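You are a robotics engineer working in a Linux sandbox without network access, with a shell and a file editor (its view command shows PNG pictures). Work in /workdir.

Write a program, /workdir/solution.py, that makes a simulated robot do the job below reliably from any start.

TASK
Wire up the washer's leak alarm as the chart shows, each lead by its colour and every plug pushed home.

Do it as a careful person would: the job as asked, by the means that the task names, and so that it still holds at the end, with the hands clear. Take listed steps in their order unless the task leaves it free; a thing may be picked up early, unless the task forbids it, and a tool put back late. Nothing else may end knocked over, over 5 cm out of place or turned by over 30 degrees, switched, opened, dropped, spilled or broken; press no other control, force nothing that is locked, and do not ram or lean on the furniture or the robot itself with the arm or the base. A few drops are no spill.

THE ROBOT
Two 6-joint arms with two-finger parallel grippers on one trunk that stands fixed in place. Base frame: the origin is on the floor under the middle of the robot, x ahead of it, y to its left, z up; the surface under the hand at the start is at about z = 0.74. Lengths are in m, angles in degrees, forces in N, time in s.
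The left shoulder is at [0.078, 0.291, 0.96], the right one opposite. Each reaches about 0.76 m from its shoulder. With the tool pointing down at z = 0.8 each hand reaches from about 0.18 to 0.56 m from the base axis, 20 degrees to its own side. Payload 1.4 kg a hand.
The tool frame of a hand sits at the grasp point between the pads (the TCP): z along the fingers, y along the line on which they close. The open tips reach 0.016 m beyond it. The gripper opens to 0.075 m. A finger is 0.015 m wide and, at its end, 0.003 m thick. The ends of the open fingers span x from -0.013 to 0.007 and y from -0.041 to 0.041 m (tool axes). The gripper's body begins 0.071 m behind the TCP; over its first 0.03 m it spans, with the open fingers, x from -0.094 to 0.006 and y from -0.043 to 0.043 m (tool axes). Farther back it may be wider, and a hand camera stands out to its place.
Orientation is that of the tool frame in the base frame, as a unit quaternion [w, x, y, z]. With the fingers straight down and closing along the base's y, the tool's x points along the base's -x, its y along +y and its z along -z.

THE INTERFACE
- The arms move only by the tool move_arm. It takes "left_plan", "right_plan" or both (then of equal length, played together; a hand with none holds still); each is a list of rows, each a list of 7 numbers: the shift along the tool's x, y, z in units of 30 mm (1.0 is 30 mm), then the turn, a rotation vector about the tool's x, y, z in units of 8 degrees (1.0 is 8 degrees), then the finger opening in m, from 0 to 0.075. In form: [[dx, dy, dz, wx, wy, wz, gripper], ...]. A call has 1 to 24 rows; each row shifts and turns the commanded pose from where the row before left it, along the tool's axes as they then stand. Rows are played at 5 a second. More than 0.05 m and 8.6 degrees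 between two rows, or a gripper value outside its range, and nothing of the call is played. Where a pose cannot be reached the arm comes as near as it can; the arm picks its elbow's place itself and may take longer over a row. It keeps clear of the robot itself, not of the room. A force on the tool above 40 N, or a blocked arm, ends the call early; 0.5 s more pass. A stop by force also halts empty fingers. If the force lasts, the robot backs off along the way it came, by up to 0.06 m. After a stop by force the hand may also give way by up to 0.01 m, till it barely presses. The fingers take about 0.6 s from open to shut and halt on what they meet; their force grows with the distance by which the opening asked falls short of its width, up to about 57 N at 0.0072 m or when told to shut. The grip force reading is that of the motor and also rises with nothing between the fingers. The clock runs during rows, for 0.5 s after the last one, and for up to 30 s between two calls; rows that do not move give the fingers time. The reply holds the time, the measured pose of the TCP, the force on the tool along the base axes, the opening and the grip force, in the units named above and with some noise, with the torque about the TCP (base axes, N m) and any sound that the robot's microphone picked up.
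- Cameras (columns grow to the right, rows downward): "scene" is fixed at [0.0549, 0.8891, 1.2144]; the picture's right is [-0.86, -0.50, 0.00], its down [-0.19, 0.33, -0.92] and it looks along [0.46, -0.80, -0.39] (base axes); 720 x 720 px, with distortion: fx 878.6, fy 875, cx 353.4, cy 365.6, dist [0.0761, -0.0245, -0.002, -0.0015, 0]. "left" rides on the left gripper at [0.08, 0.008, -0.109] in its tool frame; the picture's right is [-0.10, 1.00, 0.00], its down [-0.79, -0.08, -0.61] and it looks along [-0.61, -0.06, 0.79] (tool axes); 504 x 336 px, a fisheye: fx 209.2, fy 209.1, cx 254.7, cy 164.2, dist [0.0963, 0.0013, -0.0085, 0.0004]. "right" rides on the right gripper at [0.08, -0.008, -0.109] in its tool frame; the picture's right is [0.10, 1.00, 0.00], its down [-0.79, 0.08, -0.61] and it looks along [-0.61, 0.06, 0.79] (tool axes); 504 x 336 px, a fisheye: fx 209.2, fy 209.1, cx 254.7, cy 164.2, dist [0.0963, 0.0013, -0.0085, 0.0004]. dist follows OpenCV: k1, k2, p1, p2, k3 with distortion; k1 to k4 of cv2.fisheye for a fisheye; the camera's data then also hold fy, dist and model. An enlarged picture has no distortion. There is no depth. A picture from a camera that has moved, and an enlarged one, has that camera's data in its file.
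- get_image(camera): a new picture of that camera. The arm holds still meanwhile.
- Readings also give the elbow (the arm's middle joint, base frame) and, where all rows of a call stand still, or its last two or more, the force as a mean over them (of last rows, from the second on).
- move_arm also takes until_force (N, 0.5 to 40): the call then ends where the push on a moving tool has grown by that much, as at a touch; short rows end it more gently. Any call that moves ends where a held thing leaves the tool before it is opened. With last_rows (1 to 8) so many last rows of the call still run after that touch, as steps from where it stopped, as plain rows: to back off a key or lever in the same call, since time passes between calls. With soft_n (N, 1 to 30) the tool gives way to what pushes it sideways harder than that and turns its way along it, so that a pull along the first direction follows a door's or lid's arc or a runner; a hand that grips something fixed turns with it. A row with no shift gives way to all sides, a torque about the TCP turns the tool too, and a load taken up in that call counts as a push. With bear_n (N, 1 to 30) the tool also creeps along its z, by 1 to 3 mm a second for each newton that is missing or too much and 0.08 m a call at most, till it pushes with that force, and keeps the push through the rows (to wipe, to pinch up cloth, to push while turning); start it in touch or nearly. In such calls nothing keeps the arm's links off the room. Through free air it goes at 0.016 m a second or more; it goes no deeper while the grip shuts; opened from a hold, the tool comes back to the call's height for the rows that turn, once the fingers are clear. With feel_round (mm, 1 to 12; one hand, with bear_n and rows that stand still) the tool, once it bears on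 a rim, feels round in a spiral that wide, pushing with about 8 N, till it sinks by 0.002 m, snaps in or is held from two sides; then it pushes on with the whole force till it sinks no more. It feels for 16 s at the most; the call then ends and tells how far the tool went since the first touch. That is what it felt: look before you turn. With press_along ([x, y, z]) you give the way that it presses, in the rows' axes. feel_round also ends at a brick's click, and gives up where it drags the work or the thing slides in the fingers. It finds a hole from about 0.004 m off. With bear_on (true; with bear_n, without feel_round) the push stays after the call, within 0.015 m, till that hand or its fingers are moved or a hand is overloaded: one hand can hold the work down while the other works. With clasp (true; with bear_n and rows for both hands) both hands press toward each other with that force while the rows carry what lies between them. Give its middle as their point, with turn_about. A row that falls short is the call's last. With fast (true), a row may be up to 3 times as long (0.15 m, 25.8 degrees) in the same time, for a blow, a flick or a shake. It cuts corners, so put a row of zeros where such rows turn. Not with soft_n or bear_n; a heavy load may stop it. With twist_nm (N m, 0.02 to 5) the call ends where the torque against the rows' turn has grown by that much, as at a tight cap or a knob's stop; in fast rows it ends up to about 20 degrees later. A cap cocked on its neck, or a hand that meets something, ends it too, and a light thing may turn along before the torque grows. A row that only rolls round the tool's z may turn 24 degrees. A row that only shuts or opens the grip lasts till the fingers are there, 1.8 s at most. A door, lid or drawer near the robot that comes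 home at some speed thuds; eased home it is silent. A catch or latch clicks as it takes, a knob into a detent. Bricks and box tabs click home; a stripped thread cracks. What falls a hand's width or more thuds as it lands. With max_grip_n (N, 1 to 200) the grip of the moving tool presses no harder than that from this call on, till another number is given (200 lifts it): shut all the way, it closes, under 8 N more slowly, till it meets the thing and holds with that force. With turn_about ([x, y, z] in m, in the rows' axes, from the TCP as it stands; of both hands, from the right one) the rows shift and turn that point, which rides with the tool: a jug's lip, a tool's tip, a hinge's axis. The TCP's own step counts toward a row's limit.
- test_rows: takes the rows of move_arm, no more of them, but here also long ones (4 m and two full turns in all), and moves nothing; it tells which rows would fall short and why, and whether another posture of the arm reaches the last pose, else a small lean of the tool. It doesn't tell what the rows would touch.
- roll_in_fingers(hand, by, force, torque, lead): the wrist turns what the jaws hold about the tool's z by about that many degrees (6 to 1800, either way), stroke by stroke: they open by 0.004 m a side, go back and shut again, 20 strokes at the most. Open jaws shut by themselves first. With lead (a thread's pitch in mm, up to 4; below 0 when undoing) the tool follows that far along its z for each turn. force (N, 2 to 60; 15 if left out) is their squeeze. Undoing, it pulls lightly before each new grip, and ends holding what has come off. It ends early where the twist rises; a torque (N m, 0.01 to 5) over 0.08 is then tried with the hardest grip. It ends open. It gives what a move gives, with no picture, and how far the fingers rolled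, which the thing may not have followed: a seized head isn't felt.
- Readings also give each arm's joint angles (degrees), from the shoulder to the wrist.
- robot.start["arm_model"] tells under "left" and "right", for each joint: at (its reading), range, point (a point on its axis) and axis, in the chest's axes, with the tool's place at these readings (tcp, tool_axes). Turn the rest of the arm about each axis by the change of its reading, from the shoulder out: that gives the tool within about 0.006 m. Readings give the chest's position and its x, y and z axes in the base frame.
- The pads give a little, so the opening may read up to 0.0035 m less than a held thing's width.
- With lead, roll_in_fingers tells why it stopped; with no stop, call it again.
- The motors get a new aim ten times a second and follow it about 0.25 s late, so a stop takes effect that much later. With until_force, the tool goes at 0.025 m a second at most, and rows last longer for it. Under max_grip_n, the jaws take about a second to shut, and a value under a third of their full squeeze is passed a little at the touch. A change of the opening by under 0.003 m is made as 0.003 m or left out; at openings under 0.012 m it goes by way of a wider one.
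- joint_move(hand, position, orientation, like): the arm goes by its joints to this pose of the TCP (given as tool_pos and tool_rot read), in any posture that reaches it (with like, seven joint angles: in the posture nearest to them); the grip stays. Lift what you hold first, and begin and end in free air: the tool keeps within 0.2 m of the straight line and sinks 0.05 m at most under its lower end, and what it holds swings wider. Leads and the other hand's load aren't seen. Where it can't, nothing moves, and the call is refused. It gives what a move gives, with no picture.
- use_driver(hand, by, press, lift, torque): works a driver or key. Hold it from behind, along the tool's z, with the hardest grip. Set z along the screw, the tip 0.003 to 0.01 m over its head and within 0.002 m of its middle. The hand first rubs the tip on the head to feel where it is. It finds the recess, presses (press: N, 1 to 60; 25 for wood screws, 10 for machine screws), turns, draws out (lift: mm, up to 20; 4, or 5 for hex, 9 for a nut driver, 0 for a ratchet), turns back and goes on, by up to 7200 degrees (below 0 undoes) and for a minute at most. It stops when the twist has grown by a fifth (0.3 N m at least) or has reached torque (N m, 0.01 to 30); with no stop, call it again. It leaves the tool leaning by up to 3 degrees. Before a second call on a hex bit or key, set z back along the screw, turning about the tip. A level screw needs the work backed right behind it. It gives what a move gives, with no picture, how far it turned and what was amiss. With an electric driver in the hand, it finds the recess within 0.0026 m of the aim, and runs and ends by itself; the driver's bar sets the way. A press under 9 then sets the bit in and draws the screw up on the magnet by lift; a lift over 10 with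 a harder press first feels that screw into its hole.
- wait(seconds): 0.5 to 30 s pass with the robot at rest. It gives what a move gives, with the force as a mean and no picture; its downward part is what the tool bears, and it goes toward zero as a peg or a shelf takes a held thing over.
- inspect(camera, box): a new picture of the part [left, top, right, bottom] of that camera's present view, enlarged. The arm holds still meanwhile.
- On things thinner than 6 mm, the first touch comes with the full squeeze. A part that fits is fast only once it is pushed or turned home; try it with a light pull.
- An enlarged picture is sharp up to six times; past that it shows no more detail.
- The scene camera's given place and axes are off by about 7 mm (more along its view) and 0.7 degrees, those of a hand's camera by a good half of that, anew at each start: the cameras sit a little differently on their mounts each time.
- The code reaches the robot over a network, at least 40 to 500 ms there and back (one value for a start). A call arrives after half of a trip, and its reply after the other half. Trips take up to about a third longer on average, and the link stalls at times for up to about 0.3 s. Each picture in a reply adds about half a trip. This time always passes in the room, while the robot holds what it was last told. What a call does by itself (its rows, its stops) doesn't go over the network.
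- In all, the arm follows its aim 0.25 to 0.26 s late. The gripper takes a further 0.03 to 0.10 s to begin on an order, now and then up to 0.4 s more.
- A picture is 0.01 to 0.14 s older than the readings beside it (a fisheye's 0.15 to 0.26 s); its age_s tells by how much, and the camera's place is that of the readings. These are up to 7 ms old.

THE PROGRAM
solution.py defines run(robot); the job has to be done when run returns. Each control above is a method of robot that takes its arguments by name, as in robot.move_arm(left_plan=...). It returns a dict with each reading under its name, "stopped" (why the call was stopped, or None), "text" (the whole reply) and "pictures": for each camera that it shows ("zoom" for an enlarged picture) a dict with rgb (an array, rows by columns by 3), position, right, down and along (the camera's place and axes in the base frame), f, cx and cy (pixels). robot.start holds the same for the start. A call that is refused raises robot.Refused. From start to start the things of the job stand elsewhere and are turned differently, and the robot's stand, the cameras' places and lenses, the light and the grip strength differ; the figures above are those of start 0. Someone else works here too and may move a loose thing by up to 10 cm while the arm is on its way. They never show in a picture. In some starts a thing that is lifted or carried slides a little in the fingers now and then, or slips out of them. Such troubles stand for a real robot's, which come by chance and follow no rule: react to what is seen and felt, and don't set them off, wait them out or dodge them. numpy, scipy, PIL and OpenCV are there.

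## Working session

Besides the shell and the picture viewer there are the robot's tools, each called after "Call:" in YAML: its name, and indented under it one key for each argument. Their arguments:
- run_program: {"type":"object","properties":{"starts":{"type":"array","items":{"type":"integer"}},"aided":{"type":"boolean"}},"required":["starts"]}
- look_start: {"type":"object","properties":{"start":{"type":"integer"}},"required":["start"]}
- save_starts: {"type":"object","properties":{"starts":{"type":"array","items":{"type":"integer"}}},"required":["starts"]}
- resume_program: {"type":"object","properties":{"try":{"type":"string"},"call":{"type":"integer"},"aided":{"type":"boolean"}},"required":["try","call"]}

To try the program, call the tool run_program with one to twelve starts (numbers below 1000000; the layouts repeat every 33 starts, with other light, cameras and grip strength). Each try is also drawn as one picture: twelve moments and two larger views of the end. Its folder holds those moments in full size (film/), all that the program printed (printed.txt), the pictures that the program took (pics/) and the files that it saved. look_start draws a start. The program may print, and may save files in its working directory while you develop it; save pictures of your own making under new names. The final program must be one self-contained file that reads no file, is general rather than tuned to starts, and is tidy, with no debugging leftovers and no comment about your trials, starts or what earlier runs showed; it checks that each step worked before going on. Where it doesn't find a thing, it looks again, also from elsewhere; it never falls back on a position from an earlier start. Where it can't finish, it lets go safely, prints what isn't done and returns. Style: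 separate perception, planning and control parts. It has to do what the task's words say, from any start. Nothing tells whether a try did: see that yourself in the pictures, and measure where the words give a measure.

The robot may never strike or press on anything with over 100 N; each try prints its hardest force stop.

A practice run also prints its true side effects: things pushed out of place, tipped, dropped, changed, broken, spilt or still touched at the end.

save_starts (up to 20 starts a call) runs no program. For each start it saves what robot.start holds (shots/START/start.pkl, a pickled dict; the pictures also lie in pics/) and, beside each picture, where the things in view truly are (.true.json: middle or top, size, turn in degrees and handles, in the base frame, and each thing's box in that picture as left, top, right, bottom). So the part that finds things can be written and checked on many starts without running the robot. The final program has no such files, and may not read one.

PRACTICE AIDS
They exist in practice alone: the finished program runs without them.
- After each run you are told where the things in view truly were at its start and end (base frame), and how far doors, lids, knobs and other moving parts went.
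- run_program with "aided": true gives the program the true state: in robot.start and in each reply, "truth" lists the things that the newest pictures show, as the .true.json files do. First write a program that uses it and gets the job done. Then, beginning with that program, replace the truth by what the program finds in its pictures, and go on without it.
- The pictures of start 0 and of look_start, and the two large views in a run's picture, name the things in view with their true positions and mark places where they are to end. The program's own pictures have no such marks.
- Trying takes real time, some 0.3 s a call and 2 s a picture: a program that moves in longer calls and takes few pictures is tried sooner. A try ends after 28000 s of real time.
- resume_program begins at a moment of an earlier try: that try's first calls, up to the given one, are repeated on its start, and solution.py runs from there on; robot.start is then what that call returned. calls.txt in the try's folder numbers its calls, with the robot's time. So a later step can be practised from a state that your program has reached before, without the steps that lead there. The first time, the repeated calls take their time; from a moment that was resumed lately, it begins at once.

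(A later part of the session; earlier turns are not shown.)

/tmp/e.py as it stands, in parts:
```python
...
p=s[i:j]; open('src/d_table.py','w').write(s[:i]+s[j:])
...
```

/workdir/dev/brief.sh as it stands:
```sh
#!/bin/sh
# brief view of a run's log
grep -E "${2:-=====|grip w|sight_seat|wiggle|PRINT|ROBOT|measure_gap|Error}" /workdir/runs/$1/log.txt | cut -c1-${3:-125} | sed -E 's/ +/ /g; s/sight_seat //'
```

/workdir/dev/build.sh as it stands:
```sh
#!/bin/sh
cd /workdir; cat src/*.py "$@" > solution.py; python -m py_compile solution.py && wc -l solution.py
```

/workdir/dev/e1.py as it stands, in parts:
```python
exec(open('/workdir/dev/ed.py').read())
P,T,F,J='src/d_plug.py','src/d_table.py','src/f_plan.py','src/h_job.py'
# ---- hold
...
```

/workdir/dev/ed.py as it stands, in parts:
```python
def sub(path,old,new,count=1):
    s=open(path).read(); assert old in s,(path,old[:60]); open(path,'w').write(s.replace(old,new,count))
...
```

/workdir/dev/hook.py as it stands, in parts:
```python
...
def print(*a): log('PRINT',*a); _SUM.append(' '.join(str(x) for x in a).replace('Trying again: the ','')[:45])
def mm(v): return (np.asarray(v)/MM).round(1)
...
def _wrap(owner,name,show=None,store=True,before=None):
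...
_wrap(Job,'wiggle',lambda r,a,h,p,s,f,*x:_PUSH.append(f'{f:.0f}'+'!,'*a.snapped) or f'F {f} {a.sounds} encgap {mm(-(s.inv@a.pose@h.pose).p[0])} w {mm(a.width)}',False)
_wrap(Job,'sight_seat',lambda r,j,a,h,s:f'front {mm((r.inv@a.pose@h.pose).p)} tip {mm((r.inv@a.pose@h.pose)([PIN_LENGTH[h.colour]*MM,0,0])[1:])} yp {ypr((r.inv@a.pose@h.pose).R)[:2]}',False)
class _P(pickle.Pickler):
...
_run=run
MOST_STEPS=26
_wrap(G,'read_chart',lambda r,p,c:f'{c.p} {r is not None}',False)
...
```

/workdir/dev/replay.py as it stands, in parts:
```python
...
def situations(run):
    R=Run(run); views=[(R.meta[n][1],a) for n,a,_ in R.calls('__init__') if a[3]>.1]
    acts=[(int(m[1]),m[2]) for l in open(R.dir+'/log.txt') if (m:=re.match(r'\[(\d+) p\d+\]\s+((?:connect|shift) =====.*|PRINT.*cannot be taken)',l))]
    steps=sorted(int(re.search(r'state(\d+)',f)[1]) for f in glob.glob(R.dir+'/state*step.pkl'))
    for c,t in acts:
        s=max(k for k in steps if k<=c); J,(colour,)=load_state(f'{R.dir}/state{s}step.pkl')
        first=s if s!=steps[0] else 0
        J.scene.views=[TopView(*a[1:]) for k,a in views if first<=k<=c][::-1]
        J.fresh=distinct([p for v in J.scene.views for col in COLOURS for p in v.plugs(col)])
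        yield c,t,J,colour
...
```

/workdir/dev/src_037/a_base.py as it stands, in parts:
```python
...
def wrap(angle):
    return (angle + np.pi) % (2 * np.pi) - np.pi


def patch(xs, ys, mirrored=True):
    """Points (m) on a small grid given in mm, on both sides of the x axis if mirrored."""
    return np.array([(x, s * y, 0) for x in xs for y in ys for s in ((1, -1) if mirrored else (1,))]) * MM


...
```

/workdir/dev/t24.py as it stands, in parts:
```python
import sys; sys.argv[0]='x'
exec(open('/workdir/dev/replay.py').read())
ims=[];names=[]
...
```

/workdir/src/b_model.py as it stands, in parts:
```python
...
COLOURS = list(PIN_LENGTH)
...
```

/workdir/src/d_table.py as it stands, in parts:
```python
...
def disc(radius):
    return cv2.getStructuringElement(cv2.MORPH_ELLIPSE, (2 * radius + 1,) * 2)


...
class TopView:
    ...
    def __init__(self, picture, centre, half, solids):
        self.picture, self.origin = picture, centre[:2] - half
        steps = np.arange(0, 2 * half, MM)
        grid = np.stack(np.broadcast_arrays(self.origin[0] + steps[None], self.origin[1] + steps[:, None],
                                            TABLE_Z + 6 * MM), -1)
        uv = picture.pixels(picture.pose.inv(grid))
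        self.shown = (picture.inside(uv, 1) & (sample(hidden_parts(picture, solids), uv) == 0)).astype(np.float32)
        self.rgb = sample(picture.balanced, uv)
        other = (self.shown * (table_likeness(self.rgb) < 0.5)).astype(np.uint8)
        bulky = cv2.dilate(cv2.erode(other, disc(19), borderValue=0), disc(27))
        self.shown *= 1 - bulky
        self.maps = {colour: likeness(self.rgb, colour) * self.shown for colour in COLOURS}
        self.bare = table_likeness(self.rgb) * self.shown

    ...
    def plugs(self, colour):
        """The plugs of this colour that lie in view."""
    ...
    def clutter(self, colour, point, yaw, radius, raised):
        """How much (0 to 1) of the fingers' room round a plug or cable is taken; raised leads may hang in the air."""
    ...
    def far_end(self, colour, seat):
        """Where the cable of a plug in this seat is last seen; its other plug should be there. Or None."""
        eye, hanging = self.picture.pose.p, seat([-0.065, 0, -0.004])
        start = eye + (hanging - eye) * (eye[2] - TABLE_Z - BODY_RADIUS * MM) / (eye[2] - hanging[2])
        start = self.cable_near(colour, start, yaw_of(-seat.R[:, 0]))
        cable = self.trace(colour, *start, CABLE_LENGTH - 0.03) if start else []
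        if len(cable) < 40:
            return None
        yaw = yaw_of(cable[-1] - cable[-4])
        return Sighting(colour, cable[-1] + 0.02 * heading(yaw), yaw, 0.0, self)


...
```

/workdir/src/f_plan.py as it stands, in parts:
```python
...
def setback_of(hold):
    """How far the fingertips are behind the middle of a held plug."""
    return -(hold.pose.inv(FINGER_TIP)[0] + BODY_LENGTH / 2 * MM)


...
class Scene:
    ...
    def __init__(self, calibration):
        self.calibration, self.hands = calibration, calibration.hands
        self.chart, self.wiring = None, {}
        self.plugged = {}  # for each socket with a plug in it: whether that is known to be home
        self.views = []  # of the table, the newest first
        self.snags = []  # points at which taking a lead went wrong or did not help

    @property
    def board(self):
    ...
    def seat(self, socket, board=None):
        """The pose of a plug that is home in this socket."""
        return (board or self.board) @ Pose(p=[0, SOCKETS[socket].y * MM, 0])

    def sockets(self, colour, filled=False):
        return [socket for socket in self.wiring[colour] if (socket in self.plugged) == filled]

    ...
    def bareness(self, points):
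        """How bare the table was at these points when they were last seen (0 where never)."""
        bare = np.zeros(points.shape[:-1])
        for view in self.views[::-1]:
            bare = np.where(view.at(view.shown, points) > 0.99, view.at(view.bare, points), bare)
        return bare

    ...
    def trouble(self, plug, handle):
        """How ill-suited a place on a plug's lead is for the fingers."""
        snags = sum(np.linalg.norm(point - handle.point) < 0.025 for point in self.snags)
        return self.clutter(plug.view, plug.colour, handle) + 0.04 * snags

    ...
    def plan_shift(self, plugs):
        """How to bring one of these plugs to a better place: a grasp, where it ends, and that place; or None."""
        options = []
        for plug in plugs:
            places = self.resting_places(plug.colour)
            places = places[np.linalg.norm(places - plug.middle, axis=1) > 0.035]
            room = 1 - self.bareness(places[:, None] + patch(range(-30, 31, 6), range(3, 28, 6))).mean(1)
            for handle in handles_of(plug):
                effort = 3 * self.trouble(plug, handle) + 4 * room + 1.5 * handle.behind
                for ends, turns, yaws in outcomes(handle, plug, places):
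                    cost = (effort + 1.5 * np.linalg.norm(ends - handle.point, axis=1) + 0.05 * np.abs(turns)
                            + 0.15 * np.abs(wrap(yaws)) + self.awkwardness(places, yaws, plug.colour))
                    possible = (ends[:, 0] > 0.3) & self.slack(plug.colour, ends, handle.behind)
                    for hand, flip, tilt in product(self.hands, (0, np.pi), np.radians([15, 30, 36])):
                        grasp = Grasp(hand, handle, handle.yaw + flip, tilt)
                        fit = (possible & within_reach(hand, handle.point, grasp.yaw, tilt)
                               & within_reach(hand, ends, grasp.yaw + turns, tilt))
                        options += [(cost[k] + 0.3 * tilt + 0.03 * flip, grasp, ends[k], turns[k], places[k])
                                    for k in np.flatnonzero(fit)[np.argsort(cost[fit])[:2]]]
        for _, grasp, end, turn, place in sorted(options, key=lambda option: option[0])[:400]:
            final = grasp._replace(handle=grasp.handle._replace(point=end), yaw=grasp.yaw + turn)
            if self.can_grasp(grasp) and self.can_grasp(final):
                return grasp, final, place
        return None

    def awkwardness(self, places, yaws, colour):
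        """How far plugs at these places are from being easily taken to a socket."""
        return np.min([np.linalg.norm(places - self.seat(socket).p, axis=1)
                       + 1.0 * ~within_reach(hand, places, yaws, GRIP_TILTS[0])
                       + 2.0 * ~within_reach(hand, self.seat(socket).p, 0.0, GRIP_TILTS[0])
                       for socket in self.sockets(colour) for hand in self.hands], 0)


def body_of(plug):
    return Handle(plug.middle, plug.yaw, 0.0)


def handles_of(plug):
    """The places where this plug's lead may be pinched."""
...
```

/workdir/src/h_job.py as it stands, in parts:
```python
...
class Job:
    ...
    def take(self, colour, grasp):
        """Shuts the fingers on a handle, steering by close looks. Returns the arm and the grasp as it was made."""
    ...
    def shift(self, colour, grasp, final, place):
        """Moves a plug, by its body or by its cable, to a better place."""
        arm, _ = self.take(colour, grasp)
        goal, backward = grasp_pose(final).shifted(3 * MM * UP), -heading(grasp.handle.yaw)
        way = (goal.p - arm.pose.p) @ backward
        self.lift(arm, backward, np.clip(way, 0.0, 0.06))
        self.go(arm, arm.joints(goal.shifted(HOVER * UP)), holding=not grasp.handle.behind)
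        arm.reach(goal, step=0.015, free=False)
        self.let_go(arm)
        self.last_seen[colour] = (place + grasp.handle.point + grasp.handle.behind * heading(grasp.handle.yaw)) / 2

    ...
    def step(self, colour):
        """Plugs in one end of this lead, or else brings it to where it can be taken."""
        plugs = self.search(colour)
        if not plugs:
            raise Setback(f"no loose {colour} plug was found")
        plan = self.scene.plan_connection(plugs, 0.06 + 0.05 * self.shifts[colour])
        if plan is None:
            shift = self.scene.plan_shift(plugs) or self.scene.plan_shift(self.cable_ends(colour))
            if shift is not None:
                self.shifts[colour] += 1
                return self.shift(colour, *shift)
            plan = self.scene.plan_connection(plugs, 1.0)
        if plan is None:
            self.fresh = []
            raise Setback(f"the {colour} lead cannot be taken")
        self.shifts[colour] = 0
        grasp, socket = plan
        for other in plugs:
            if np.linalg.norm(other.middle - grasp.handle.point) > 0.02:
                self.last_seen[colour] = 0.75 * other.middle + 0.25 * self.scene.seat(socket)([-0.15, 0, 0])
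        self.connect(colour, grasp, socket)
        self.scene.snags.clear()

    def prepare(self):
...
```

View /workdir/view/a.png

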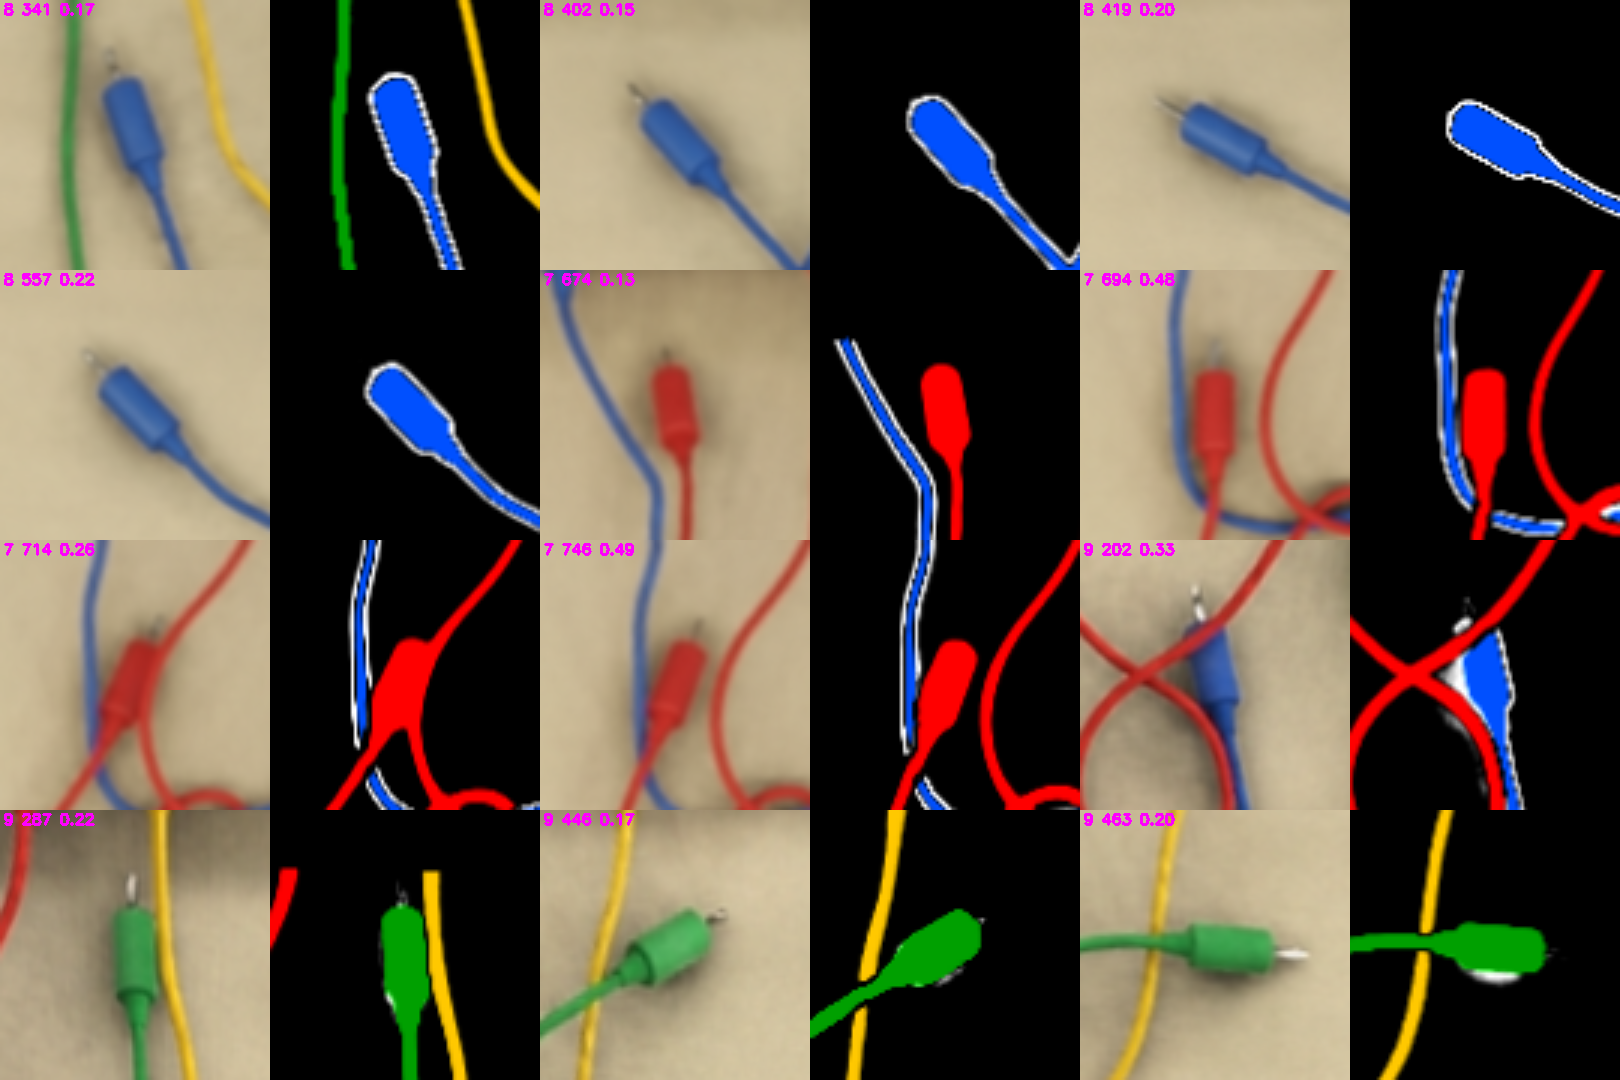

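```bash
cd /workdir; cat > dev/e2.py <<'EOF'
exec(open('/workdir/dev/ed.py').read())
P,T,F,J='src/d_plug.py','src/d_table.py','src/f_plan.py','src/h_job.py'
sub(T,'''        self.bare = table_likeness''','''        coloured = np.max([self.maps[colour] for colour in COLOURS if colour != "black"], 0)
        self.maps["black"] *= 1 - cv2.dilate(coloured, disc(2))  # the blurred rim of a coloured lead looks grey
        self.bare = table_likeness''')
sub(F,'''            room = 1 - self.bareness(places[:, None] + patch(range(-30, 31, 6), range(3, 28, 6))).mean(1)
            for handle in handles_of(plug):
                effort = 3 * self.trouble(plug, handle) + 4 * room + 1.5 * handle.behind
''','''            crowding = 1 - self.bareness(places[:, None] + patch(range(-30, 31, 5), range(3, 39, 5))).mean(1)
            in_vain = sum(np.linalg.norm(places - snag, axis=1) < 0.04 for snag in self.snags)
            drawback = 8 * crowding + 0.3 * in_vain + 0.4 * self.awkwardness(places, plug.yaw, plug.colour)
            for handle in handles_of(plug):
                effort = drawback + 4 * self.trouble(plug, handle) + 1.5 * handle.behind
''')
sub(J,'''        arm, _ = self.take(colour, grasp)
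''','''        arm, _ = self.take(colour, grasp)
        self.scene.missed_places.append(place)
''')
sub(F,'for snag in self.snags)\n            drawback','for snag in self.missed_places)\n            drawback')
sub(F,'''np.linalg.norm(places - snag, axis=1) < 0.04 for snag in''','''np.linalg.norm(places - place, axis=1) < 0.04 for place in''')
sub(F,'''did not help
''','''did not help
        self.missed_places = []  # to which a plug was brought in vain
''')
sub(J,'''        self.scene.snags.clear()
''','''        self.scene.snags, self.scene.missed_places = [], []
''')
sub('dev/hook.py','MOST_STEPS=26','MOST_STEPS=34')
sub('dev/hook.py',"_wrap(Job,'sight_seat'","_wrap(Hold,'draw_back',lambda r,h,e,b,d:f'{mm(b)} setback {mm(setback_of(h))}',False)\n_wrap(TopView,'far_end',lambda r,v,c,s:r and f'{r.middle} {np.degrees(r.yaw):.0f}' or 'NONE',False)\n_wrap(Job,'sight_seat'")
sub('dev/replay.py',"        first=s if","        J.scene.__dict__.setdefault('missed_places',[])\n        first=s if")
EOF
python dev/e2.py && dev/build.sh dev/hook.py; python dev/replay.py 037_8 037_9 037_7 | grep -v 'conne.*CON' | cut -c1-100; cat > dev/t25.py <<'EOF'
import sys; sys.argv[0]='x'
exec(open('/workdir/dev/replay.py').read())
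for run in ('037_start4','037_start9','037_start5'):
  for c,t,J,colour in situations(run):
    for s in J.scene.sockets(colour,True):
        e=[v.far_end(colour,J.scene.seat(s)) for v in J.scene.views]
        print(run[-1],c,colour,[(x.middle[:2].round(3),int(np.degrees(x.yaw))) for x in e if x],[(p.middle[:2].round(3),int(np.degrees(wrap(p.yaw)))) for p in J.plugs(colour)])
EOF
python dev/t25.py | sed 's/array//g' | cut -c1-130 | awk 'NR%2==0'
```

```text
2169 solution.py
037_8 169 shift bla 0.00 CON r [ 0.5  -0.26] y-28 t30 b0.00 controller power x0.0
037_8 185 shift bla 0.09 SHIFT l [ 0.41 -0.04] y20 t15 b0.05 > [ 0.39 -0.1 ]
037_8 205 shift bla 0.00 CON l [ 0.45 -0.12] y-12 t30 b0.00 controller power x0.0
037_8 226 shift bla 0.00 CON l [ 0.38 -0.18] y-48 t30 b0.00 controller power x0.0
037_8 248 shift bla 0.00 CON l [ 0.42 -0.14] y-16 t30 b0.00 controller power x0.0
037_8 265 shift bla 0.00 CON l [ 0.44 -0.11] y-20 t30 b0.00 controller power x0.0
037_8 285 shift bla 0.00 CON l [ 0.4  -0.15] y-28 t30 b0.00 controller power x0.0
037_8 371 shift blu 0.12 SHIFT l [0.32 0.19] y-49 t15 b0.09 > [0.36 0.22]
037_8 386 shift blu 0.05 CON l [0.43 0.18] y-12 t30 b0.00 cold valve x0.0
037_8 402 shift blu 0.00 CON l [0.45 0.32] y40 t30 b0.00 cold valve x0.0
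037_8 419 shift blu 0.00 CON l [0.44 0.38] y60 t30 b0.00 cold valve x0.0
037_8 434 shift blu 0.04 CON l [0.44 0.37] y56 t30 b0.00 cold valve x0.0
037_8 450 shift blu 0.04 CON l [0.43 0.37] y68 t30 b0.00 cold valve x0.0
037_8 465 shift blu 0.08 SHIFT l [0.42 0.34] y62 t15 b0.04 > [0.44 0.44]
037_8 481 shift blu 0.00 CON l [0.36 0.33] y96 t30 b0.00 cold valve x0.0
037_8 497 shift blu 0.02 CON l [0.46 0.41] y8 t30 b0.00 cold valve x0.0
037_8 512 shift blu 0.00 CON l [0.44 0.45] y36 t30 b0.00 cold valve x0.0
037_8 527 shift blu 0.09 SHIFT l [0.4  0.39] y18 t15 b0.04 > [0.44 0.46]
037_8 542 shift blu 0.06 CON l [0.44 0.43] y28 t30 b0.00 cold valve x0.0
037_8 557 shift blu 0.04 CON l [0.44 0.47] y44 t30 b0.00 cold valve x0.0
037_8 572 shift blu 0.09 SHIFT l [0.4 0.4] y27 t15 b0.04 > [0.44 0.48]
037_9 67 shift red 0.00 SHIFT l [0.48 0.46] y21 t30 b0.04 > [0.45 0.37]
037_9 82 shift red 0.01 CON l [0.46 0.4 ] y12 t30 b0.00 controller hot x0.0
037_9 97 shift red 0.00 CON l [0.45 0.35] y12 t30 b0.00 controller hot x0.0
037_9 202 shift blu 0.00 0.29 CON l [0.41 0.31] y12 t30 b0.00 cold valve x0.0
037_9 332 shift gre 0.13 SHIFT l [0.43 0.17] y-4 t15 b0.04 > [ 0.4  -0.03]
037_9 351 shift gre 0.15 SHIFT l [0.42 0.06] y-72 t15 b0.04 > [ 0.46 -0.05]
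037_9 372 shift gre 0.00 SHIFT l [ 0.45 -0.02] y-76 t30 b0.00 > [ 0.46 -0.09]
037_9 389 shift gre 0.01 SHIFT l [ 0.45 -0.03] y-84 t15 b0.00 > [ 0.4  -0.07]
037_9 406 shift gre 0.00 SHIFT l [ 0.45 -0.03] y-88 t15 b0.00 > [ 0.4  -0.05]
037_9 429 shift gre 0.00 SHIFT l [ 0.41 -0.04] y-84 t15 b0.00 > [ 0.46 -0.03]
037_9 446 shift gre 0.17 SHIFT l [ 0.46 -0.  ] y-60 t15 b0.00 > [ 0.42 -0.05]
037_9 463 shift gre 0.20 SHIFT l [0.42 0.04] y-81 t15 b0.04 > [ 0.46 -0.05]
037_9 481 shift gre 0.00 SHIFT l [ 0.43 -0.13] y-88 t36 b0.00 > [ 0.38 -0.13]
037_9 499 shift gre 0.04 CON r [ 0.46 -0.05] y-20 t30 b0.00 sensor x0.0
037_9 516 shift gre 0.00 CON r [ 0.46 -0.09] y-36 t30 b0.00 sensor x0.0
037_9 532 shift gre 0.00 CON r [ 0.44 -0.14] y-48 t30 b0.00 sensor x0.0
037_9 551 shift gre 0.00 CON r [ 0.46 -0.09] y-20 t30 b0.00 sensor x0.0
037_9 568 shift gre 0.04 CON r [ 0.4  -0.08] y12 t30 b0.00 sensor x0.0
037_7 123 shift yel 0.14 SHIFT l [0.44 0.17] y-20 t15 b0.06 > [ 0.45 -0.01]
037_7 290 shift gre 0.14 0.15 SHIFT l [0.41 0.13] y8 t15 b0.04 > [0.45 0.19]
037_7 344 shift gre 0.14 SHIFT l [0.42 0.04] y3 t15 b0.04 > [ 0.45 -0.05]
037_7 409 shift red 0.00 0.00 SHIFT l [0.58 0.51] y-24 t36 b0.14 > [0.5  0.52]
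037_7 640 shift red 0.00 SHIFT l [0.45 0.36] y51 t30 b0.07 > [0.43 0.44]
037_7 656 shift red 0.07 SHIFT l [0.45 0.4 ] y60 t30 b0.00 > [0.39 0.42]
037_7 674 shift red 0.09 SHIFT l [0.47 0.35] y8 t30 b0.00 > [0.45 0.18]
037_7 694 shift red 0.41 SHIFT l [0.34 0.36] y-16 t15 b0.05 > [0.43 0.2 ]
037_7 714 shift red 0.17 SHIFT l [0.36 0.38] y-38 t15 b0.05 > [0.43 0.42]
037_7 730 shift red 0.13 SHIFT l [0.36 0.39] y-43 t15 b0.05 > [0.43 0.42]
037_7 746 shift red 0.40 SHIFT l [0.35 0.38] y-23 t15 b0.06 > [0.43 0.2 ]
037_7 762 shift red 0.06 SHIFT l [0.4  0.38] y-32 t15 b0.00 > [0.43 0.2 ]
037_7 857 shift red 0.19 SHIFT l [0.41 0.22] y33 t15 b0.06 > [0.41 0.14]
037_7 879 shift red 0.06 CON l [0.43 0.25] y16 t30 b0.00 controller hot x0.0
4 72 blue [(([0.483, 0.168]), -25)] [(([0.485, 0.166]), -27)]
4 167 yellow [(([ 0.343, -0.005]), -59)] [(([ 0.357, -0.027]), -55)]
4 202 yellow [(([ 0.432, -0.002]), -3)] [(([ 0.458, -0.001]), 0)]
4 357 yellow [(([ 0.437, -0.057]), -27)] [(([ 0.451, -0.034]), 31)]
4 507 green [] [(([0.499, 0.176]), -59)]
4 527 green [] [(([0.5  , 0.173]), -59)]
4 547 green [] [(([0.502, 0.171]), -59)]
4 567 green [] [(([0.502, 0.171]), -59)]
4 587 green [] [(([0.502, 0.171]), -59)]
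9 67 red [(([0.5  , 0.473]), 22)] [(([0.518, 0.479]), 20)]
9 97 red [(([0.443, 0.352]), 15)] [(([0.454, 0.354]), 11)]
9 169 yellow [(([0.457, 0.033]), -4)] [(([0.481, 0.034]), 0)]
9 332 green [(([0.466, 0.166]), -5)] [(([0.473, 0.165]), -8)]
9 372 green [(([ 0.447, -0.001]), -72)] [(([ 0.451, -0.02 ]), -75)]
9 406 green [(([ 0.447, -0.003]), -71)] [(([ 0.446, -0.028]), -87)]
9 446 green [(([0.447, 0.018]), -55)] [(([ 0.458, -0.001]), -59)]
9 481 green [] [(([ 0.43 , -0.131]), -87)]
9 516 green [] [(([ 0.465, -0.089]), -36)]
9 551 green [] [(([ 0.455, -0.086]), -19)]
5 68 yellow [(([ 0.394, -0.129]), -4)] [(([ 0.412, -0.127]), 0)]
5 163 blue [] [(([0.372, 0.151]), -44)]
5 193 blue [(([0.409, 0.159]), -33)] [(([0.409, 0.161]), -32)]
5 279 green [(([0.397, 0.141]), 12)] [(([0.404, 0.142]), 11)]
5 411 red [(([0.268, 0.224]), -105)] [(([0.419, 0.27 ]), 20)]
5 459 red [(([0.239, 0.238]), -123)] [(([0.373, 0.174]), -27)]
5 599 black [] [(([ 0.41 , -0.216]), -68)]
5 626 black [(([ 0.415, -0.197]), -92)] [(([ 0.42 , -0.199]), -87)]
5 662 black [(([ 0.405, -0.092]), 9)] [(([ 0.423, -0.091]), 8)]
```

```bash
cd /workdir; sed -i 's/CABLE_LENGTH - 0.03) if start/CABLE_LENGTH - 0.01) if start/' src/d_table.py; cat > dev/t26.py <<'EOF'
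import sys; sys.argv[0]='x'
exec(open('/workdir/dev/replay.py').read())
for c,t,J,colour in situations('037_start8'):
    if c not in (465,527,572,542): continue
    p=J.plugs(colour)[0]; V=p.view; M=dict(V.maps)
    out={}
    for k in COLOURS:
        V.maps={j:M[j]*(j==k) for j in M}; out[k]=round(J.scene.clutter(V,colour,body_of(p)),3)
    print(c,out,sum(np.linalg.norm(q-p.middle)<.025 for q in J.scene.snags))
EOF
python dev/t26.py; dev/build.sh dev/hook.py
```

```text
465 {'blue': 0.0, 'red': 0.0, 'yellow': 0.0, 'green': 0.0, 'black': 0.004} 2
527 {'blue': 0.0, 'red': 0.0, 'yellow': 0.0, 'green': 0.0, 'black': 0.012} 2
542 {'blue': 0.0, 'red': 0.0, 'yellow': 0.0, 'green': 0.0, 'black': 0.016} 1
572 {'blue': 0.0, 'red': 0.0, 'yellow': 0.0, 'green': 0.0, 'black': 0.005} 2
2169 solution.py
```

Call:
run_program:
  starts: [0,4,7,8,9,10]
  aided: true

```text
start 0: the program ran to its end; ended at 856 s after 554 calls; force stops 0; side effects: none; picture: runs/038_start0/film.png
truly, at the start (base frame, m): blue lead middle [0.24, 0.174, 0.743]; blue plug middle [0.358, 0.201, 0.747], turned -99.0 degrees; blue plug middle [0.343, 0.111, 0.747], turned -99.0 degrees; red lead middle [0.402, 0.45, 0.743]; red plug middle [0.523, 0.459, 0.747], turned -108.0 degrees; red plug middle [0.494, 0.372, 0.747], turned -108.0 degrees; yellow lead middle [0.26, -0.032, 0.744]; yellow plug middle [0.369, 0.02, 0.747], turned -83.0 degrees; yellow plug middle [0.374, -0.065, 0.747], turned -85.0 degrees; green lead middle [0.307, 0.041, 0.743]; green plug middle [0.433, 0.065, 0.747], turned -103.0 degrees; green plug middle [0.398, -0.027, 0.747], turned -96.0 degrees; black lead middle [0.562, -0.363, 0.743]; black plug middle [0.661, -0.297, 0.747], turned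 -79.0 degrees; black plug middle [0.678, -0.388, 0.747], turned -79.0 degrees
truly, at the end (base frame, m): blue lead middle [0.369, 0.21, 0.755]; blue plug middle [0.474, 0.282, 0.778], turned -90.0 degrees; blue plug middle [0.474, 0.136, 0.778], turned -90.0 degrees; red lead middle [0.369, 0.158, 0.774]; red plug middle [0.474, 0.096, 0.778], turned -90.0 degrees; red plug middle [0.474, 0.2, 0.778], turned 90.0 degrees; yellow lead middle [0.367, -0.016, 0.758]; yellow plug middle [0.474, 0.056, 0.778], turned -90.0 degrees; yellow plug middle [0.474, -0.087, 0.778], turned -90.0 degrees; green lead middle [0.383, -0.113, 0.761]; green plug middle [0.474, 0.016, 0.778], turned -90.0 degrees; green plug middle [0.473, -0.243, 0.778], turned -91.0 degrees; black lead middle [0.366, -0.096, 0.759]; black plug middle [0.472, -0.024, 0.778], turned -90.0 degrees; black plug middle [0.471, -0.165, 0.777], turned -89.0 degrees
pushes 13!, 16!, 13!, 13!, 16!, 16!, 13!, 20!, 13!, 16!, home 10 | shift red | fingers did not get a clean hold | shift red | All leads are plugged in as the chart shows.

start 4: the program ran to its end; ended at 994 s after 678 calls; force stops 0; side effects: none; picture: runs/038_start4/film.png
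truly, at the start (base frame, m): blue lead middle [0.361, 0.125, 0.743]; blue plug middle [0.477, 0.162, 0.747], turned -94.0 degrees; blue plug middle [0.468, 0.07, 0.747], turned -96.0 degrees; red lead middle [0.646, 0.507, 0.743]; red plug middle [0.763, 0.477, 0.747], turned -126.0 degrees; red plug middle [0.709, 0.403, 0.747], turned -126.0 degrees; yellow lead middle [0.276, 0.071, 0.743]; yellow plug middle [0.398, 0.059, 0.747], turned -114.0 degrees; yellow plug middle [0.354, -0.018, 0.747], turned -118.0 degrees; green lead middle [0.366, 0.17, 0.744]; green plug middle [0.483, 0.196, 0.747], turned -97.0 degrees; green plug middle [0.472, 0.114, 0.747], turned -100.0 degrees; black lead middle [0.394, -0.332, 0.743]; black plug middle [0.498, -0.274, 0.747], turned -83.0 degrees; black plug middle [0.508, -0.365, 0.747], turned -83.0 degrees
truly, at the end (base frame, m): blue lead middle [0.43, 0.227, 0.761]; blue plug middle [0.524, 0.332, 0.778], turned -89.0 degrees; blue plug middle [0.524, 0.186, 0.778], turned -90.0 degrees; red lead middle [0.646, 0.507, 0.743]; red plug middle [0.766, 0.476, 0.747], turned -124.0 degrees; red plug middle [0.705, 0.406, 0.747], turned -128.0 degrees; yellow lead middle [0.417, 0.034, 0.758]; yellow plug middle [0.524, 0.106, 0.778], turned -90.0 degrees; yellow plug middle [0.524, -0.037, 0.778], turned -90.0 degrees; green lead middle [0.456, -0.067, 0.77]; green plug middle [0.524, -0.193, 0.778], turned -90.0 degrees; green plug middle [0.522, 0.066, 0.778], turned 91.0 degrees; black lead middle [0.417, -0.045, 0.756]; black plug middle [0.521, 0.026, 0.777], turned -89.0 degrees; black plug middle [0.522, -0.115, 0.778], turned -90.0 degrees
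pushes 16!, 13!, 16!, 20!, 16!, 24!, 16!, 20!, home 8 | green plug came out of the controller sensor  | red lead cannot be taken | green plug is no longer properly held | shift red | fingers did not get a clean hold | shift green | shift green | shift green | red lead cannot be taken | red lead cannot be taken | red lead cannot be taken | red lead cannot be taken | red lead cannot be taken | red lead cannot be taken | red lead cannot be taken | left ar

start 7: the program ran to its end; ended at 1015 s after 707 calls; force stops 0; side effects: none; picture: runs/038_start7/film.png
truly, at the start (base frame, m): blue lead middle [0.324, 0.25, 0.743]; blue plug middle [0.437, 0.292, 0.747], turned -92.0 degrees; blue plug middle [0.434, 0.2, 0.747], turned -92.0 degrees; red lead middle [0.607, 0.447, 0.747]; red plug middle [0.708, 0.466, 0.747], turned -86.0 degrees; red plug middle [0.714, 0.375, 0.747], turned -86.0 degrees; yellow lead middle [0.29, -0.064, 0.743]; yellow plug middle [0.385, 0.01, 0.747], turned -74.0 degrees; yellow plug middle [0.41, -0.078, 0.747], turned -74.0 degrees; green lead middle [0.356, 0.074, 0.743]; green plug middle [0.461, 0.135, 0.747], turned -82.0 degrees; green plug middle [0.473, 0.044, 0.747], turned -82.0 degrees; black lead middle [0.586, -0.295, 0.743]; black plug middle [0.682, -0.224, 0.747], turned -76.0 degrees; black plug middle [0.703, -0.314, 0.747], turned -76.0 degrees
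truly, at the end (base frame, m): blue lead middle [0.417, 0.308, 0.759]; blue plug middle [0.524, 0.382, 0.778], turned -90.0 degrees; blue plug middle [0.524, 0.236, 0.778], turned -90.0 degrees; red lead middle [0.422, 0.278, 0.762]; red plug middle [0.524, 0.3, 0.778], turned -90.0 degrees; red plug middle [0.524, 0.196, 0.778], turned -90.0 degrees; yellow lead middle [0.416, 0.083, 0.758]; yellow plug middle [0.524, 0.156, 0.778], turned -90.0 degrees; yellow plug middle [0.524, 0.013, 0.778], turned -90.0 degrees; green lead middle [0.434, -0.012, 0.761]; green plug middle [0.524, 0.116, 0.778], turned -89.0 degrees; green plug middle [0.524, -0.143, 0.778], turned -91.0 degrees; black lead middle [0.474, -0.042, 0.77]; black plug middle [0.522, -0.065, 0.778], turned -90.0 degrees; black plug middle [0.521, 0.075, 0.778], turned -88.0 degrees
pushes 13!, 16!, 16!, 16!, 13!, 16!, 16!, 13!, 16!, 13!, home 10 | shift green | shift red | shift black | Trying again: a place is out of the right arm | shift black | shift black | All leads are plugged in as the chart shows.

start 8: the program ran to its end; ended at 757 s after 585 calls; force stops 0; side effects: none; picture: runs/038_start8/film.png
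truly, at the start (base frame, m): blue lead middle [0.277, 0.155, 0.743]; blue plug middle [0.369, 0.233, 0.747], turned -72.0 degrees; blue plug middle [0.398, 0.147, 0.747], turned -72.0 degrees; red lead middle [0.587, 0.464, 0.743]; red plug middle [0.676, 0.521, 0.747], turned -66.0 degrees; red plug middle [0.714, 0.437, 0.747], turned -66.0 degrees; yellow lead middle [0.342, 0.097, 0.747]; yellow plug middle [0.467, 0.115, 0.747], turned -110.0 degrees; yellow plug middle [0.434, 0.028, 0.747], turned -110.0 degrees; green lead middle [0.373, 0.12, 0.743]; green plug middle [0.485, 0.164, 0.747], turned -91.0 degrees; green plug middle [0.484, 0.072, 0.747], turned -91.0 degrees; black lead middle [0.385, -0.254, 0.743]; black plug middle [0.481, -0.185, 0.747], turned -77.0 degrees; black plug middle [0.502, -0.274, 0.747], turned -77.0 degrees
truly, at the end (base frame, m): blue lead middle [0.417, 0.309, 0.758]; blue plug middle [0.524, 0.382, 0.778], turned -90.0 degrees; blue plug middle [0.524, 0.236, 0.778], turned -90.0 degrees; red lead middle [0.419, 0.234, 0.775]; red plug middle [0.524, 0.196, 0.778], turned -90.0 degrees; red plug middle [0.524, 0.3, 0.778], turned 91.0 degrees; yellow lead middle [0.417, 0.073, 0.76]; yellow plug middle [0.524, 0.156, 0.778], turned -90.0 degrees; yellow plug middle [0.524, 0.013, 0.778], turned -90.0 degrees; green lead middle [0.434, -0.013, 0.761]; green plug middle [0.524, 0.116, 0.778], turned -90.0 degrees; green plug middle [0.524, -0.143, 0.778], turned -91.0 degrees; black lead middle [0.416, 0.004, 0.759]; black plug middle [0.521, 0.075, 0.778], turned -88.0 degrees; black plug middle [0.522, -0.065, 0.778], turned -90.0 degrees
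pushes 16!, 16!, 13!, 13!, 16!, 13!, 13!, 13!, 13!, 13!, home 10 | black lead is not where it was seen | shift blue | shift red | All leads are plugged in as the chart shows.

start 9: the program ran to its end; ended at 761 s after 535 calls; force stops 0; side effects: none; picture: runs/038_start9/film.png
truly, at the start (base frame, m): blue lead middle [0.315, 0.247, 0.743]; blue plug middle [0.415, 0.317, 0.747], turned -77.0 degrees; blue plug middle [0.435, 0.227, 0.747], turned -77.0 degrees; red lead middle [0.394, 0.48, 0.743]; red plug middle [0.515, 0.485, 0.747], turned -110.0 degrees; red plug middle [0.483, 0.398, 0.747], turned -110.0 degrees; yellow lead middle [0.358, 0.076, 0.743]; yellow plug middle [0.469, 0.132, 0.747], turned -82.0 degrees; yellow plug middle [0.47, 0.04, 0.747], turned -86.0 degrees; green lead middle [0.364, 0.117, 0.744]; green plug middle [0.474, 0.167, 0.747], turned -87.0 degrees; green plug middle [0.478, 0.075, 0.747], turned -88.0 degrees; black lead middle [0.378, -0.314, 0.743]; black plug middle [0.472, -0.242, 0.747], turned -75.0 degrees; black plug middle [0.495, -0.331, 0.747], turned -75.0 degrees
truly, at the end (base frame, m): blue lead middle [0.417, 0.307, 0.758]; blue plug middle [0.524, 0.382, 0.778], turned -90.0 degrees; blue plug middle [0.524, 0.236, 0.778], turned -90.0 degrees; red lead middle [0.414, 0.247, 0.759]; red plug middle [0.524, 0.3, 0.778], turned -90.0 degrees; red plug middle [0.523, 0.196, 0.778], turned -90.0 degrees; yellow lead middle [0.417, 0.084, 0.758]; yellow plug middle [0.524, 0.156, 0.778], turned -90.0 degrees; yellow plug middle [0.524, 0.013, 0.778], turned -90.0 degrees; green lead middle [0.434, -0.013, 0.761]; green plug middle [0.524, 0.116, 0.778], turned -90.0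 degrees; green plug middle [0.524, -0.143, 0.778], turned -91.0 degrees; black lead middle [0.418, -0.003, 0.769]; black plug middle [0.522, -0.065, 0.777], turned 90.0 degrees; black plug middle [0.521, 0.076, 0.777], turned -89.0 degrees
pushes 13!, 16!, 13!, 16!, 16!, 13!, 16!, 20!, 13!, 13!, home 10 | All leads are plugged in as the chart shows.

start 10: the program ran to its end; ended at 44 s after 19 calls; force stops 0; side effects: none; picture: runs/038_start10/film.png
truly, at the start (base frame, m): blue lead middle [0.314, 0.145, 0.743]; blue plug middle [0.427, 0.189, 0.747], turned -91.0 degrees; blue plug middle [0.425, 0.097, 0.747], turned -91.0 degrees; red lead middle [0.406, 0.298, 0.743]; red plug middle [0.469, 0.401, 0.747], turned -54.0 degrees; red plug middle [0.523, 0.327, 0.747], turned -54.0 degrees; yellow lead middle [0.249, -0.042, 0.744]; yellow plug middle [0.366, -0.028, 0.747], turned -105.0 degrees; yellow plug middle [0.348, -0.117, 0.747], turned -106.0 degrees; green lead middle [0.319, -0.027, 0.743]; green plug middle [0.433, 0.013, 0.747], turned -93.0 degrees; green plug middle [0.428, -0.079, 0.747], turned -93.0 degrees; black lead middle [0.496, -0.374, 0.743]; black plug middle [0.623, -0.367, 0.747], turned -122.0 degrees; black plug middle [0.575, -0.445, 0.747], turned -121.0 degrees
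truly, at the end (base frame, m): blue lead middle [0.314, 0.145, 0.743]; blue plug middle [0.427, 0.189, 0.747], turned -91.0 degrees; blue plug middle [0.425, 0.097, 0.747], turned -91.0 degrees; red lead middle [0.406, 0.298, 0.743]; red plug middle [0.469, 0.401, 0.747], turned -54.0 degrees; red plug middle [0.523, 0.327, 0.747], turned -54.0 degrees; yellow lead middle [0.249, -0.042, 0.744]; yellow plug middle [0.366, -0.028, 0.747], turned -105.0 degrees; yellow plug middle [0.348, -0.117, 0.747], turned -106.0 degrees; green lead middle [0.319, -0.027, 0.743]; green plug middle [0.433, 0.013, 0.747], turned -93.0 degrees; green plug middle [0.428, -0.079, 0.747], turned -93.0 degrees; black lead middle [0.496, -0.374, 0.743]; black plug middle [0.623, -0.367, 0.747], turned -122.0 degrees; black plug middle [0.575, -0.445, 0.747], turned -121.0 degrees
pushes  home 0 | Stopped: stopped in row 17 (right hand): the  | Not done: no lead is plugged in.
```

```bash
cd /workdir; cat runs/038_start10/log.txt | cut -c1-220; dev/brief.sh 038_start4 '=====|PRINT|ROBOT|survey.*red|far_end' 150 | cut -c1-140; python dev/t22.py '038*' | tr '\n' ';' | sed -E 's/ mv[-0-9.]+//g'
```

```text
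[2 p1]   fit_fingers [-0.7 -4.1  6.3]
[5 p2]   fit_fingers [ 1.  -2.1  5.9]
[9 p4]   locate_face NONE
[9 p4]   locate_face NONE
[9 p4]   locate_face NONE
[9 p4]   locate_face NONE
[9 p4]   locate_face NONE
[9 p4]   locate_face NONE
[9 p4]   locate_face NONE
[9 p4]   locate_face 22 marks [] e 1.01
[11 p5]   locate_face 31 marks ['r cold', 'er hot', ' siren', 'sensor', ' power'] e 0.80
[14 p6]   locate_face 28 marks [' valve', ' valve', 'r cold', 'er hot'] e 0.80
[16 p7]   locate_face 32 marks ['r cold', 'er hot', ' siren', 'sensor', ' power', 'siren'] e 0.57
[18 p7]   ROBOT move_arm stopped in row 17 (right hand): the arm was blocked; the commanded pose is now the measure []
[18 p7] PRINT Stopped: stopped in row 17 (right hand): the arm was blocked
[19 p7] PRINT Not done: no lead is plugged in.
[24 p11] connect ===== blue -> cold valve left [0.48 0.162] yaw -4 tilt 30 behind 0.000
[67 p28] connect ===== blue -> controller cold left [0.462 0.071] yaw -40 tilt 30 behind 0.000
[107 p43] connect ===== yellow -> controller siren left [0.398 0.064] yaw -36 tilt 30 behind 0.000
[163 p67] connect ===== yellow -> siren right [ 0.352 -0.02 ] yaw -60 tilt 30 behind 0.000
[225 p92] connect ===== green -> controller sensor left [0.467 0.15 ] yaw -56 tilt 30 behind 0.000
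[275 p115] PRINT Trying again: the green plug came out of the controller sensor socket
[287 p119] survey [0.65 0.53] red 0.710,0.394 -36 s1.42 c0.00; red 0.764,0.469 -36 s1.41 c0.00
[287 p119] PRINT Trying again: the red lead cannot be taken
[292 p121] connect ===== black -> controller power right [ 0.497 -0.274] yaw 8 tilt 30 behind 0.000
[348 p142] connect ===== black -> battery right [ 0.444 -0.232] yaw -56 tilt 30 behind 0.000
[405 p171] ROBOT move_arm stopped in row 14 (right hand): the arm was blocked; the commanded pose is now the measure []
[413 p173] connect ===== green -> sensor right [0.429 0.076] yaw -16 tilt 30 behind 0.000
[454 p187] ROBOT move_arm stopped in row 19 (right hand): the held thing left the tool; the commanded pose is now th []
[455 p188] PRINT Trying again: the green plug is no longer properly held
[461 p189] survey [0.71 0.43] red 0.707,0.398 -36 s1.41 c0.00; red 0.760,0.473 -32 s1.36 c0.00
[461 p189] shift ===== red left [0.607 0.554] yaw 20 tilt 36 behind 0.180 TO [0.344 0.461] yaw 2 plug [0.52 0.47]
[470 p191] PRINT Trying again: the fingers did not get a clean hold
[477 p193] shift ===== green left [ 0.447 -0.157] yaw -62 tilt 36 behind 0.040 TO [ 0.335 -0.204] yaw -62 plug [ 0.37 -0.22]
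[496 p197] connect ===== green -> controller sensor right [ 0.383 -0.206] yaw 0 tilt 30 behind 0.000
[550 p220] shift ===== green left [0.369 0.121] yaw -36 tilt 15 behind 0.000 TO [ 0.31 -0.117] yaw -126 plug [ 0.31 -0.12]
[567 p223] shift ===== green left [ 0.32 -0.106] yaw -72 tilt 15 behind 0.000 TO [ 0.329 -0.056] yaw -132 plug [ 0.33 -0.06]
[584 p226] connect ===== green -> sensor right [ 0.298 -0.006] yaw 68 tilt 30 behind 0.000
[641 p251] survey [0.7 0.44] red 0.705,0.398 -36 s1.43 c0.00; red 0.765,0.469 -32 s1.41 c0.00
[641 p251] PRINT Trying again: the red lead cannot be taken
[643 p252] survey [0.71 0.43] red 0.706,0.402 -36 s1.41 c0.00; red 0.766,0.473 -32 s1.38 c0.00
[643 p252] PRINT Trying again: the red lead cannot be taken
[645 p253] survey [0.71 0.44] red 0.706,0.401 -36 s1.43 c0.00; red 0.765,0.473 -32 s1.38 c0.00
[645 p253] PRINT Trying again: the red lead cannot be taken
[647 p254] survey [0.71 0.44] red 0.705,0.401 -36 s1.41 c0.00; red 0.764,0.472 -32 s1.38 c0.00
[647 p254] PRINT Trying again: the red lead cannot be taken
[649 p255] survey [0.7 0.44] red 0.706,0.401 -36 s1.42 c0.00; red 0.764,0.473 -32 s1.38 c0.00
[649 p255] PRINT Trying again: the red lead cannot be taken
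[651 p256] survey [0.7 0.44] red 0.706,0.399 -36 s1.42 c0.00; red 0.765,0.470 -32 s1.39 c0.00
[651 p256] PRINT Trying again: the red lead cannot be taken
[653 p257] survey [0.71 0.43] red 0.706,0.398 -36 s1.42 c0.00; red 0.764,0.469 -32 s1.38 c0.00
[653 p257] PRINT Trying again: the red lead cannot be taken
[655 p257] PRINT Trying again: the left arm did not get where it was sent
[657 p258] survey [0.7 0.43] red 0.707,0.398 -36 s1.42 c0.00; red 0.765,0.470 -32 s1.42 c0.00
[657 p258] PRINT Trying again: the red lead cannot be taken
[659 p259] survey [0.71 0.43] red 0.706,0.401 -36 s1.42 c0.00; red 0.764,0.473 -32 s1.38 c0.00
[659 p259] PRINT Trying again: the red lead cannot be taken
[661 p260] survey [0.7 0.44] red 0.705,0.401 -36 s1.42 c0.00; red 0.765,0.473 -32 s1.39 c0.00
[661 p260] PRINT Trying again: the red lead cannot be taken
[663 p261] survey [0.7 0.44] red 0.706,0.401 -36 s1.43 c0.00; red 0.764,0.473 -32 s1.39 c0.00
[663 p261] PRINT Trying again: the red lead cannot be taken
[665 p262] survey [0.7 0.44] red 0.705,0.401 -36 s1.42 c0.00; red 0.764,0.473 -32 s1.38 c0.00
[665 p262] PRINT Trying again: the red lead cannot be taken
[667 p263] survey [0.7 0.44] red 0.706,0.401 -36 s1.42 c0.00; red 0.765,0.472 -32 s1.38 c0.00
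[667 p263] PRINT Trying again: the red lead cannot be taken
[669 p264] survey [0.71 0.44] red 0.704,0.398 -36 s1.42 c0.00; red 0.763,0.469 -32 s1.39 c0.00
[669 p264] PRINT Trying again: the red lead cannot be taken
[671 p265] survey [0.7 0.43] red 0.766,0.469 -32 s1.42 c0.00; red 0.705,0.398 -36 s1.42 c0.00
[671 p265] PRINT Trying again: the red lead cannot be taken
[673 p266] survey [0.71 0.43] red 0.706,0.400 -36 s1.43 c0.00; red 0.764,0.473 -32 s1.37 c0.00
[673 p266] PRINT Trying again: the red lead cannot be taken
[675 p267] survey [0.71 0.44] red 0.704,0.402 -36 s1.42 c0.00; red 0.763,0.473 -32 s1.38 c0.00
[675 p267] PRINT Trying again: the red lead cannot be taken
[677 p268] survey [0.7 0.44] red 0.766,0.469 -32 s1.43 c0.00; red 0.705,0.399 -36 s1.41 c0.00
[677 p268] PRINT Trying again: the red lead cannot be taken
[678 p268] PRINT Not done: the red plug at controller hot, the red plug at hot valve
_0 29 blu sb12.2 6:6/6 13!;_0 77 blu sb11.4 6:6/6 13:5/4 16:3/3 16:2/2 16!;_0 123 yel sb11.6 6:6/5 13!;_0 170 yel sb14.5 6:5/5 13!;_0 207 gre sb8.6 6:6/6 13:4/4 16!;_0 249 gre sb10.8 6:14/14 6:6/6 13:4/4 16!;_0 303 red sb12.2 6:14/14 6:12/13 6:5/5 13!;_0 394 red sb12.6 6:9/9 13:5/5 16:4/4 16:3/4 16:2/2 20!;_0 450 bla sb6.9 6:6/5 13!;_0 487 bla sb8.9 6:7/6 13:6/5 16:5/4 16!;_4 24 blu sb9.1 6:6/6 13:4/4 16!;_4 67 blu sb9.6 6:5/5 13!;_4 107 yel sb10.8 6:6/6 13:4/5 16:4/4 16:1/2 16!;_4 163 yel sb14.0 6:8/9 13:5/5 16:4/4 16:4/4 16:4/4 20!;_4 225 gre sb14.0 6:11/13 13:10/12 16:9/12 16:10/13 16:9/13;_4 292 bla sb10.2 6:7/7 13:5/5 16:5/4 16!;_4 348 bla sb11.2 6:6/6 13:6/6 16:5/5 16:5/5 16:5/5 20:3/3 20:3/3 20:2/3 24!;_4 413 gre sb8.4 6:13/13;_4 496 gre sb9.4 6:6/6 13:3/3 16:3/3 16:3/3 16!;_4 584 gre sb11.2 6:6/7 13:4/5 16:4/5 16:4/4 16:3/4 20:3/4 20!;_7 23 blu sb10.5 6:6/6 13!;_7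 61 blu sb12.0 6:6/6 13:4/4 16!;_7 97 yel sb14.4 6:6/6 13:4/5 16:2/4 16!;_7 153 yel sb13.2 6:14/14 6:6/7 13:4/4 16!;_7 224 gre sb6.1 6:7/5 13!;_7 289 gre sb9.4 6:6/6 13:4/5 16!;_7 361 red sb13.6 6:6/6 13:2/2 16!;_7 402 red sb11.5 6:6/5 13!;_7 469 bla sb7.1 6:11/10;_7 534 bla sb9.3 6:6/6 13:5/5 16!;_7 636 bla sb3.8 6:6/6 13!;_8 40 yel sb12.9 6:9/9 13:5/5 16:4/4 16!;_8 94 yel sb12.3 6:14/14 6:7/7 13:5/5 16:4/4 16:4/4 16!;_8 155 blu sb11.9 6:6/6 13!;_8 206 blu sb11.4 6:6/6 13!;_8 246 gre sb8.4 6:14/14 6:6/6 13:5/5 16:4/4 16!;_8 300 gre sb11.6 6:6/6 13!;_8 346 bla sb8.0 6:10/10 6:6/5 13!;_8 424 bla sb12.2 6:5/5 13!;_8 488 red sb11.9 6:5/5 13!;_8 527 red sb10.3 6:5/5 13!;_9 24 yel sb11.8 6:5/5 13!;_9 65 yel sb12.7 6:14/14 6:6/6 13:4/4 16!;_9 128 blu sb11.8 6:6/5 13!;_9 171 blu sb10.5 6:7/6 13:3/2 16!;_9 215 red sb8.9 6:7/7 13:4/4 16:2/2 16!;_9 261 red sb11.2 6:5/5 13!;_9 301 gre sb9.2 6:15/14 6:7/6 13:6/4 16!;_9 354 gre sb10.6 6:7/6 13:5/5 16:4/4 16:3/3 16:3/2 20!;_9 404 bla sb8.9 6:10/10 6:6/6 13!;_9 474 bla sb10.3 6:5/5 13!;
numpy/_core/fromnumeric.py:3860: RuntimeWarning: Mean of empty slice.
  return _methods._mean(a, axis=axis, dtype=dtype,
numpy/_core/_methods.py:144: RuntimeWarning: invalid value encountered in scalar divide
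  ret = ret.dtype.type(ret / rcount)
```

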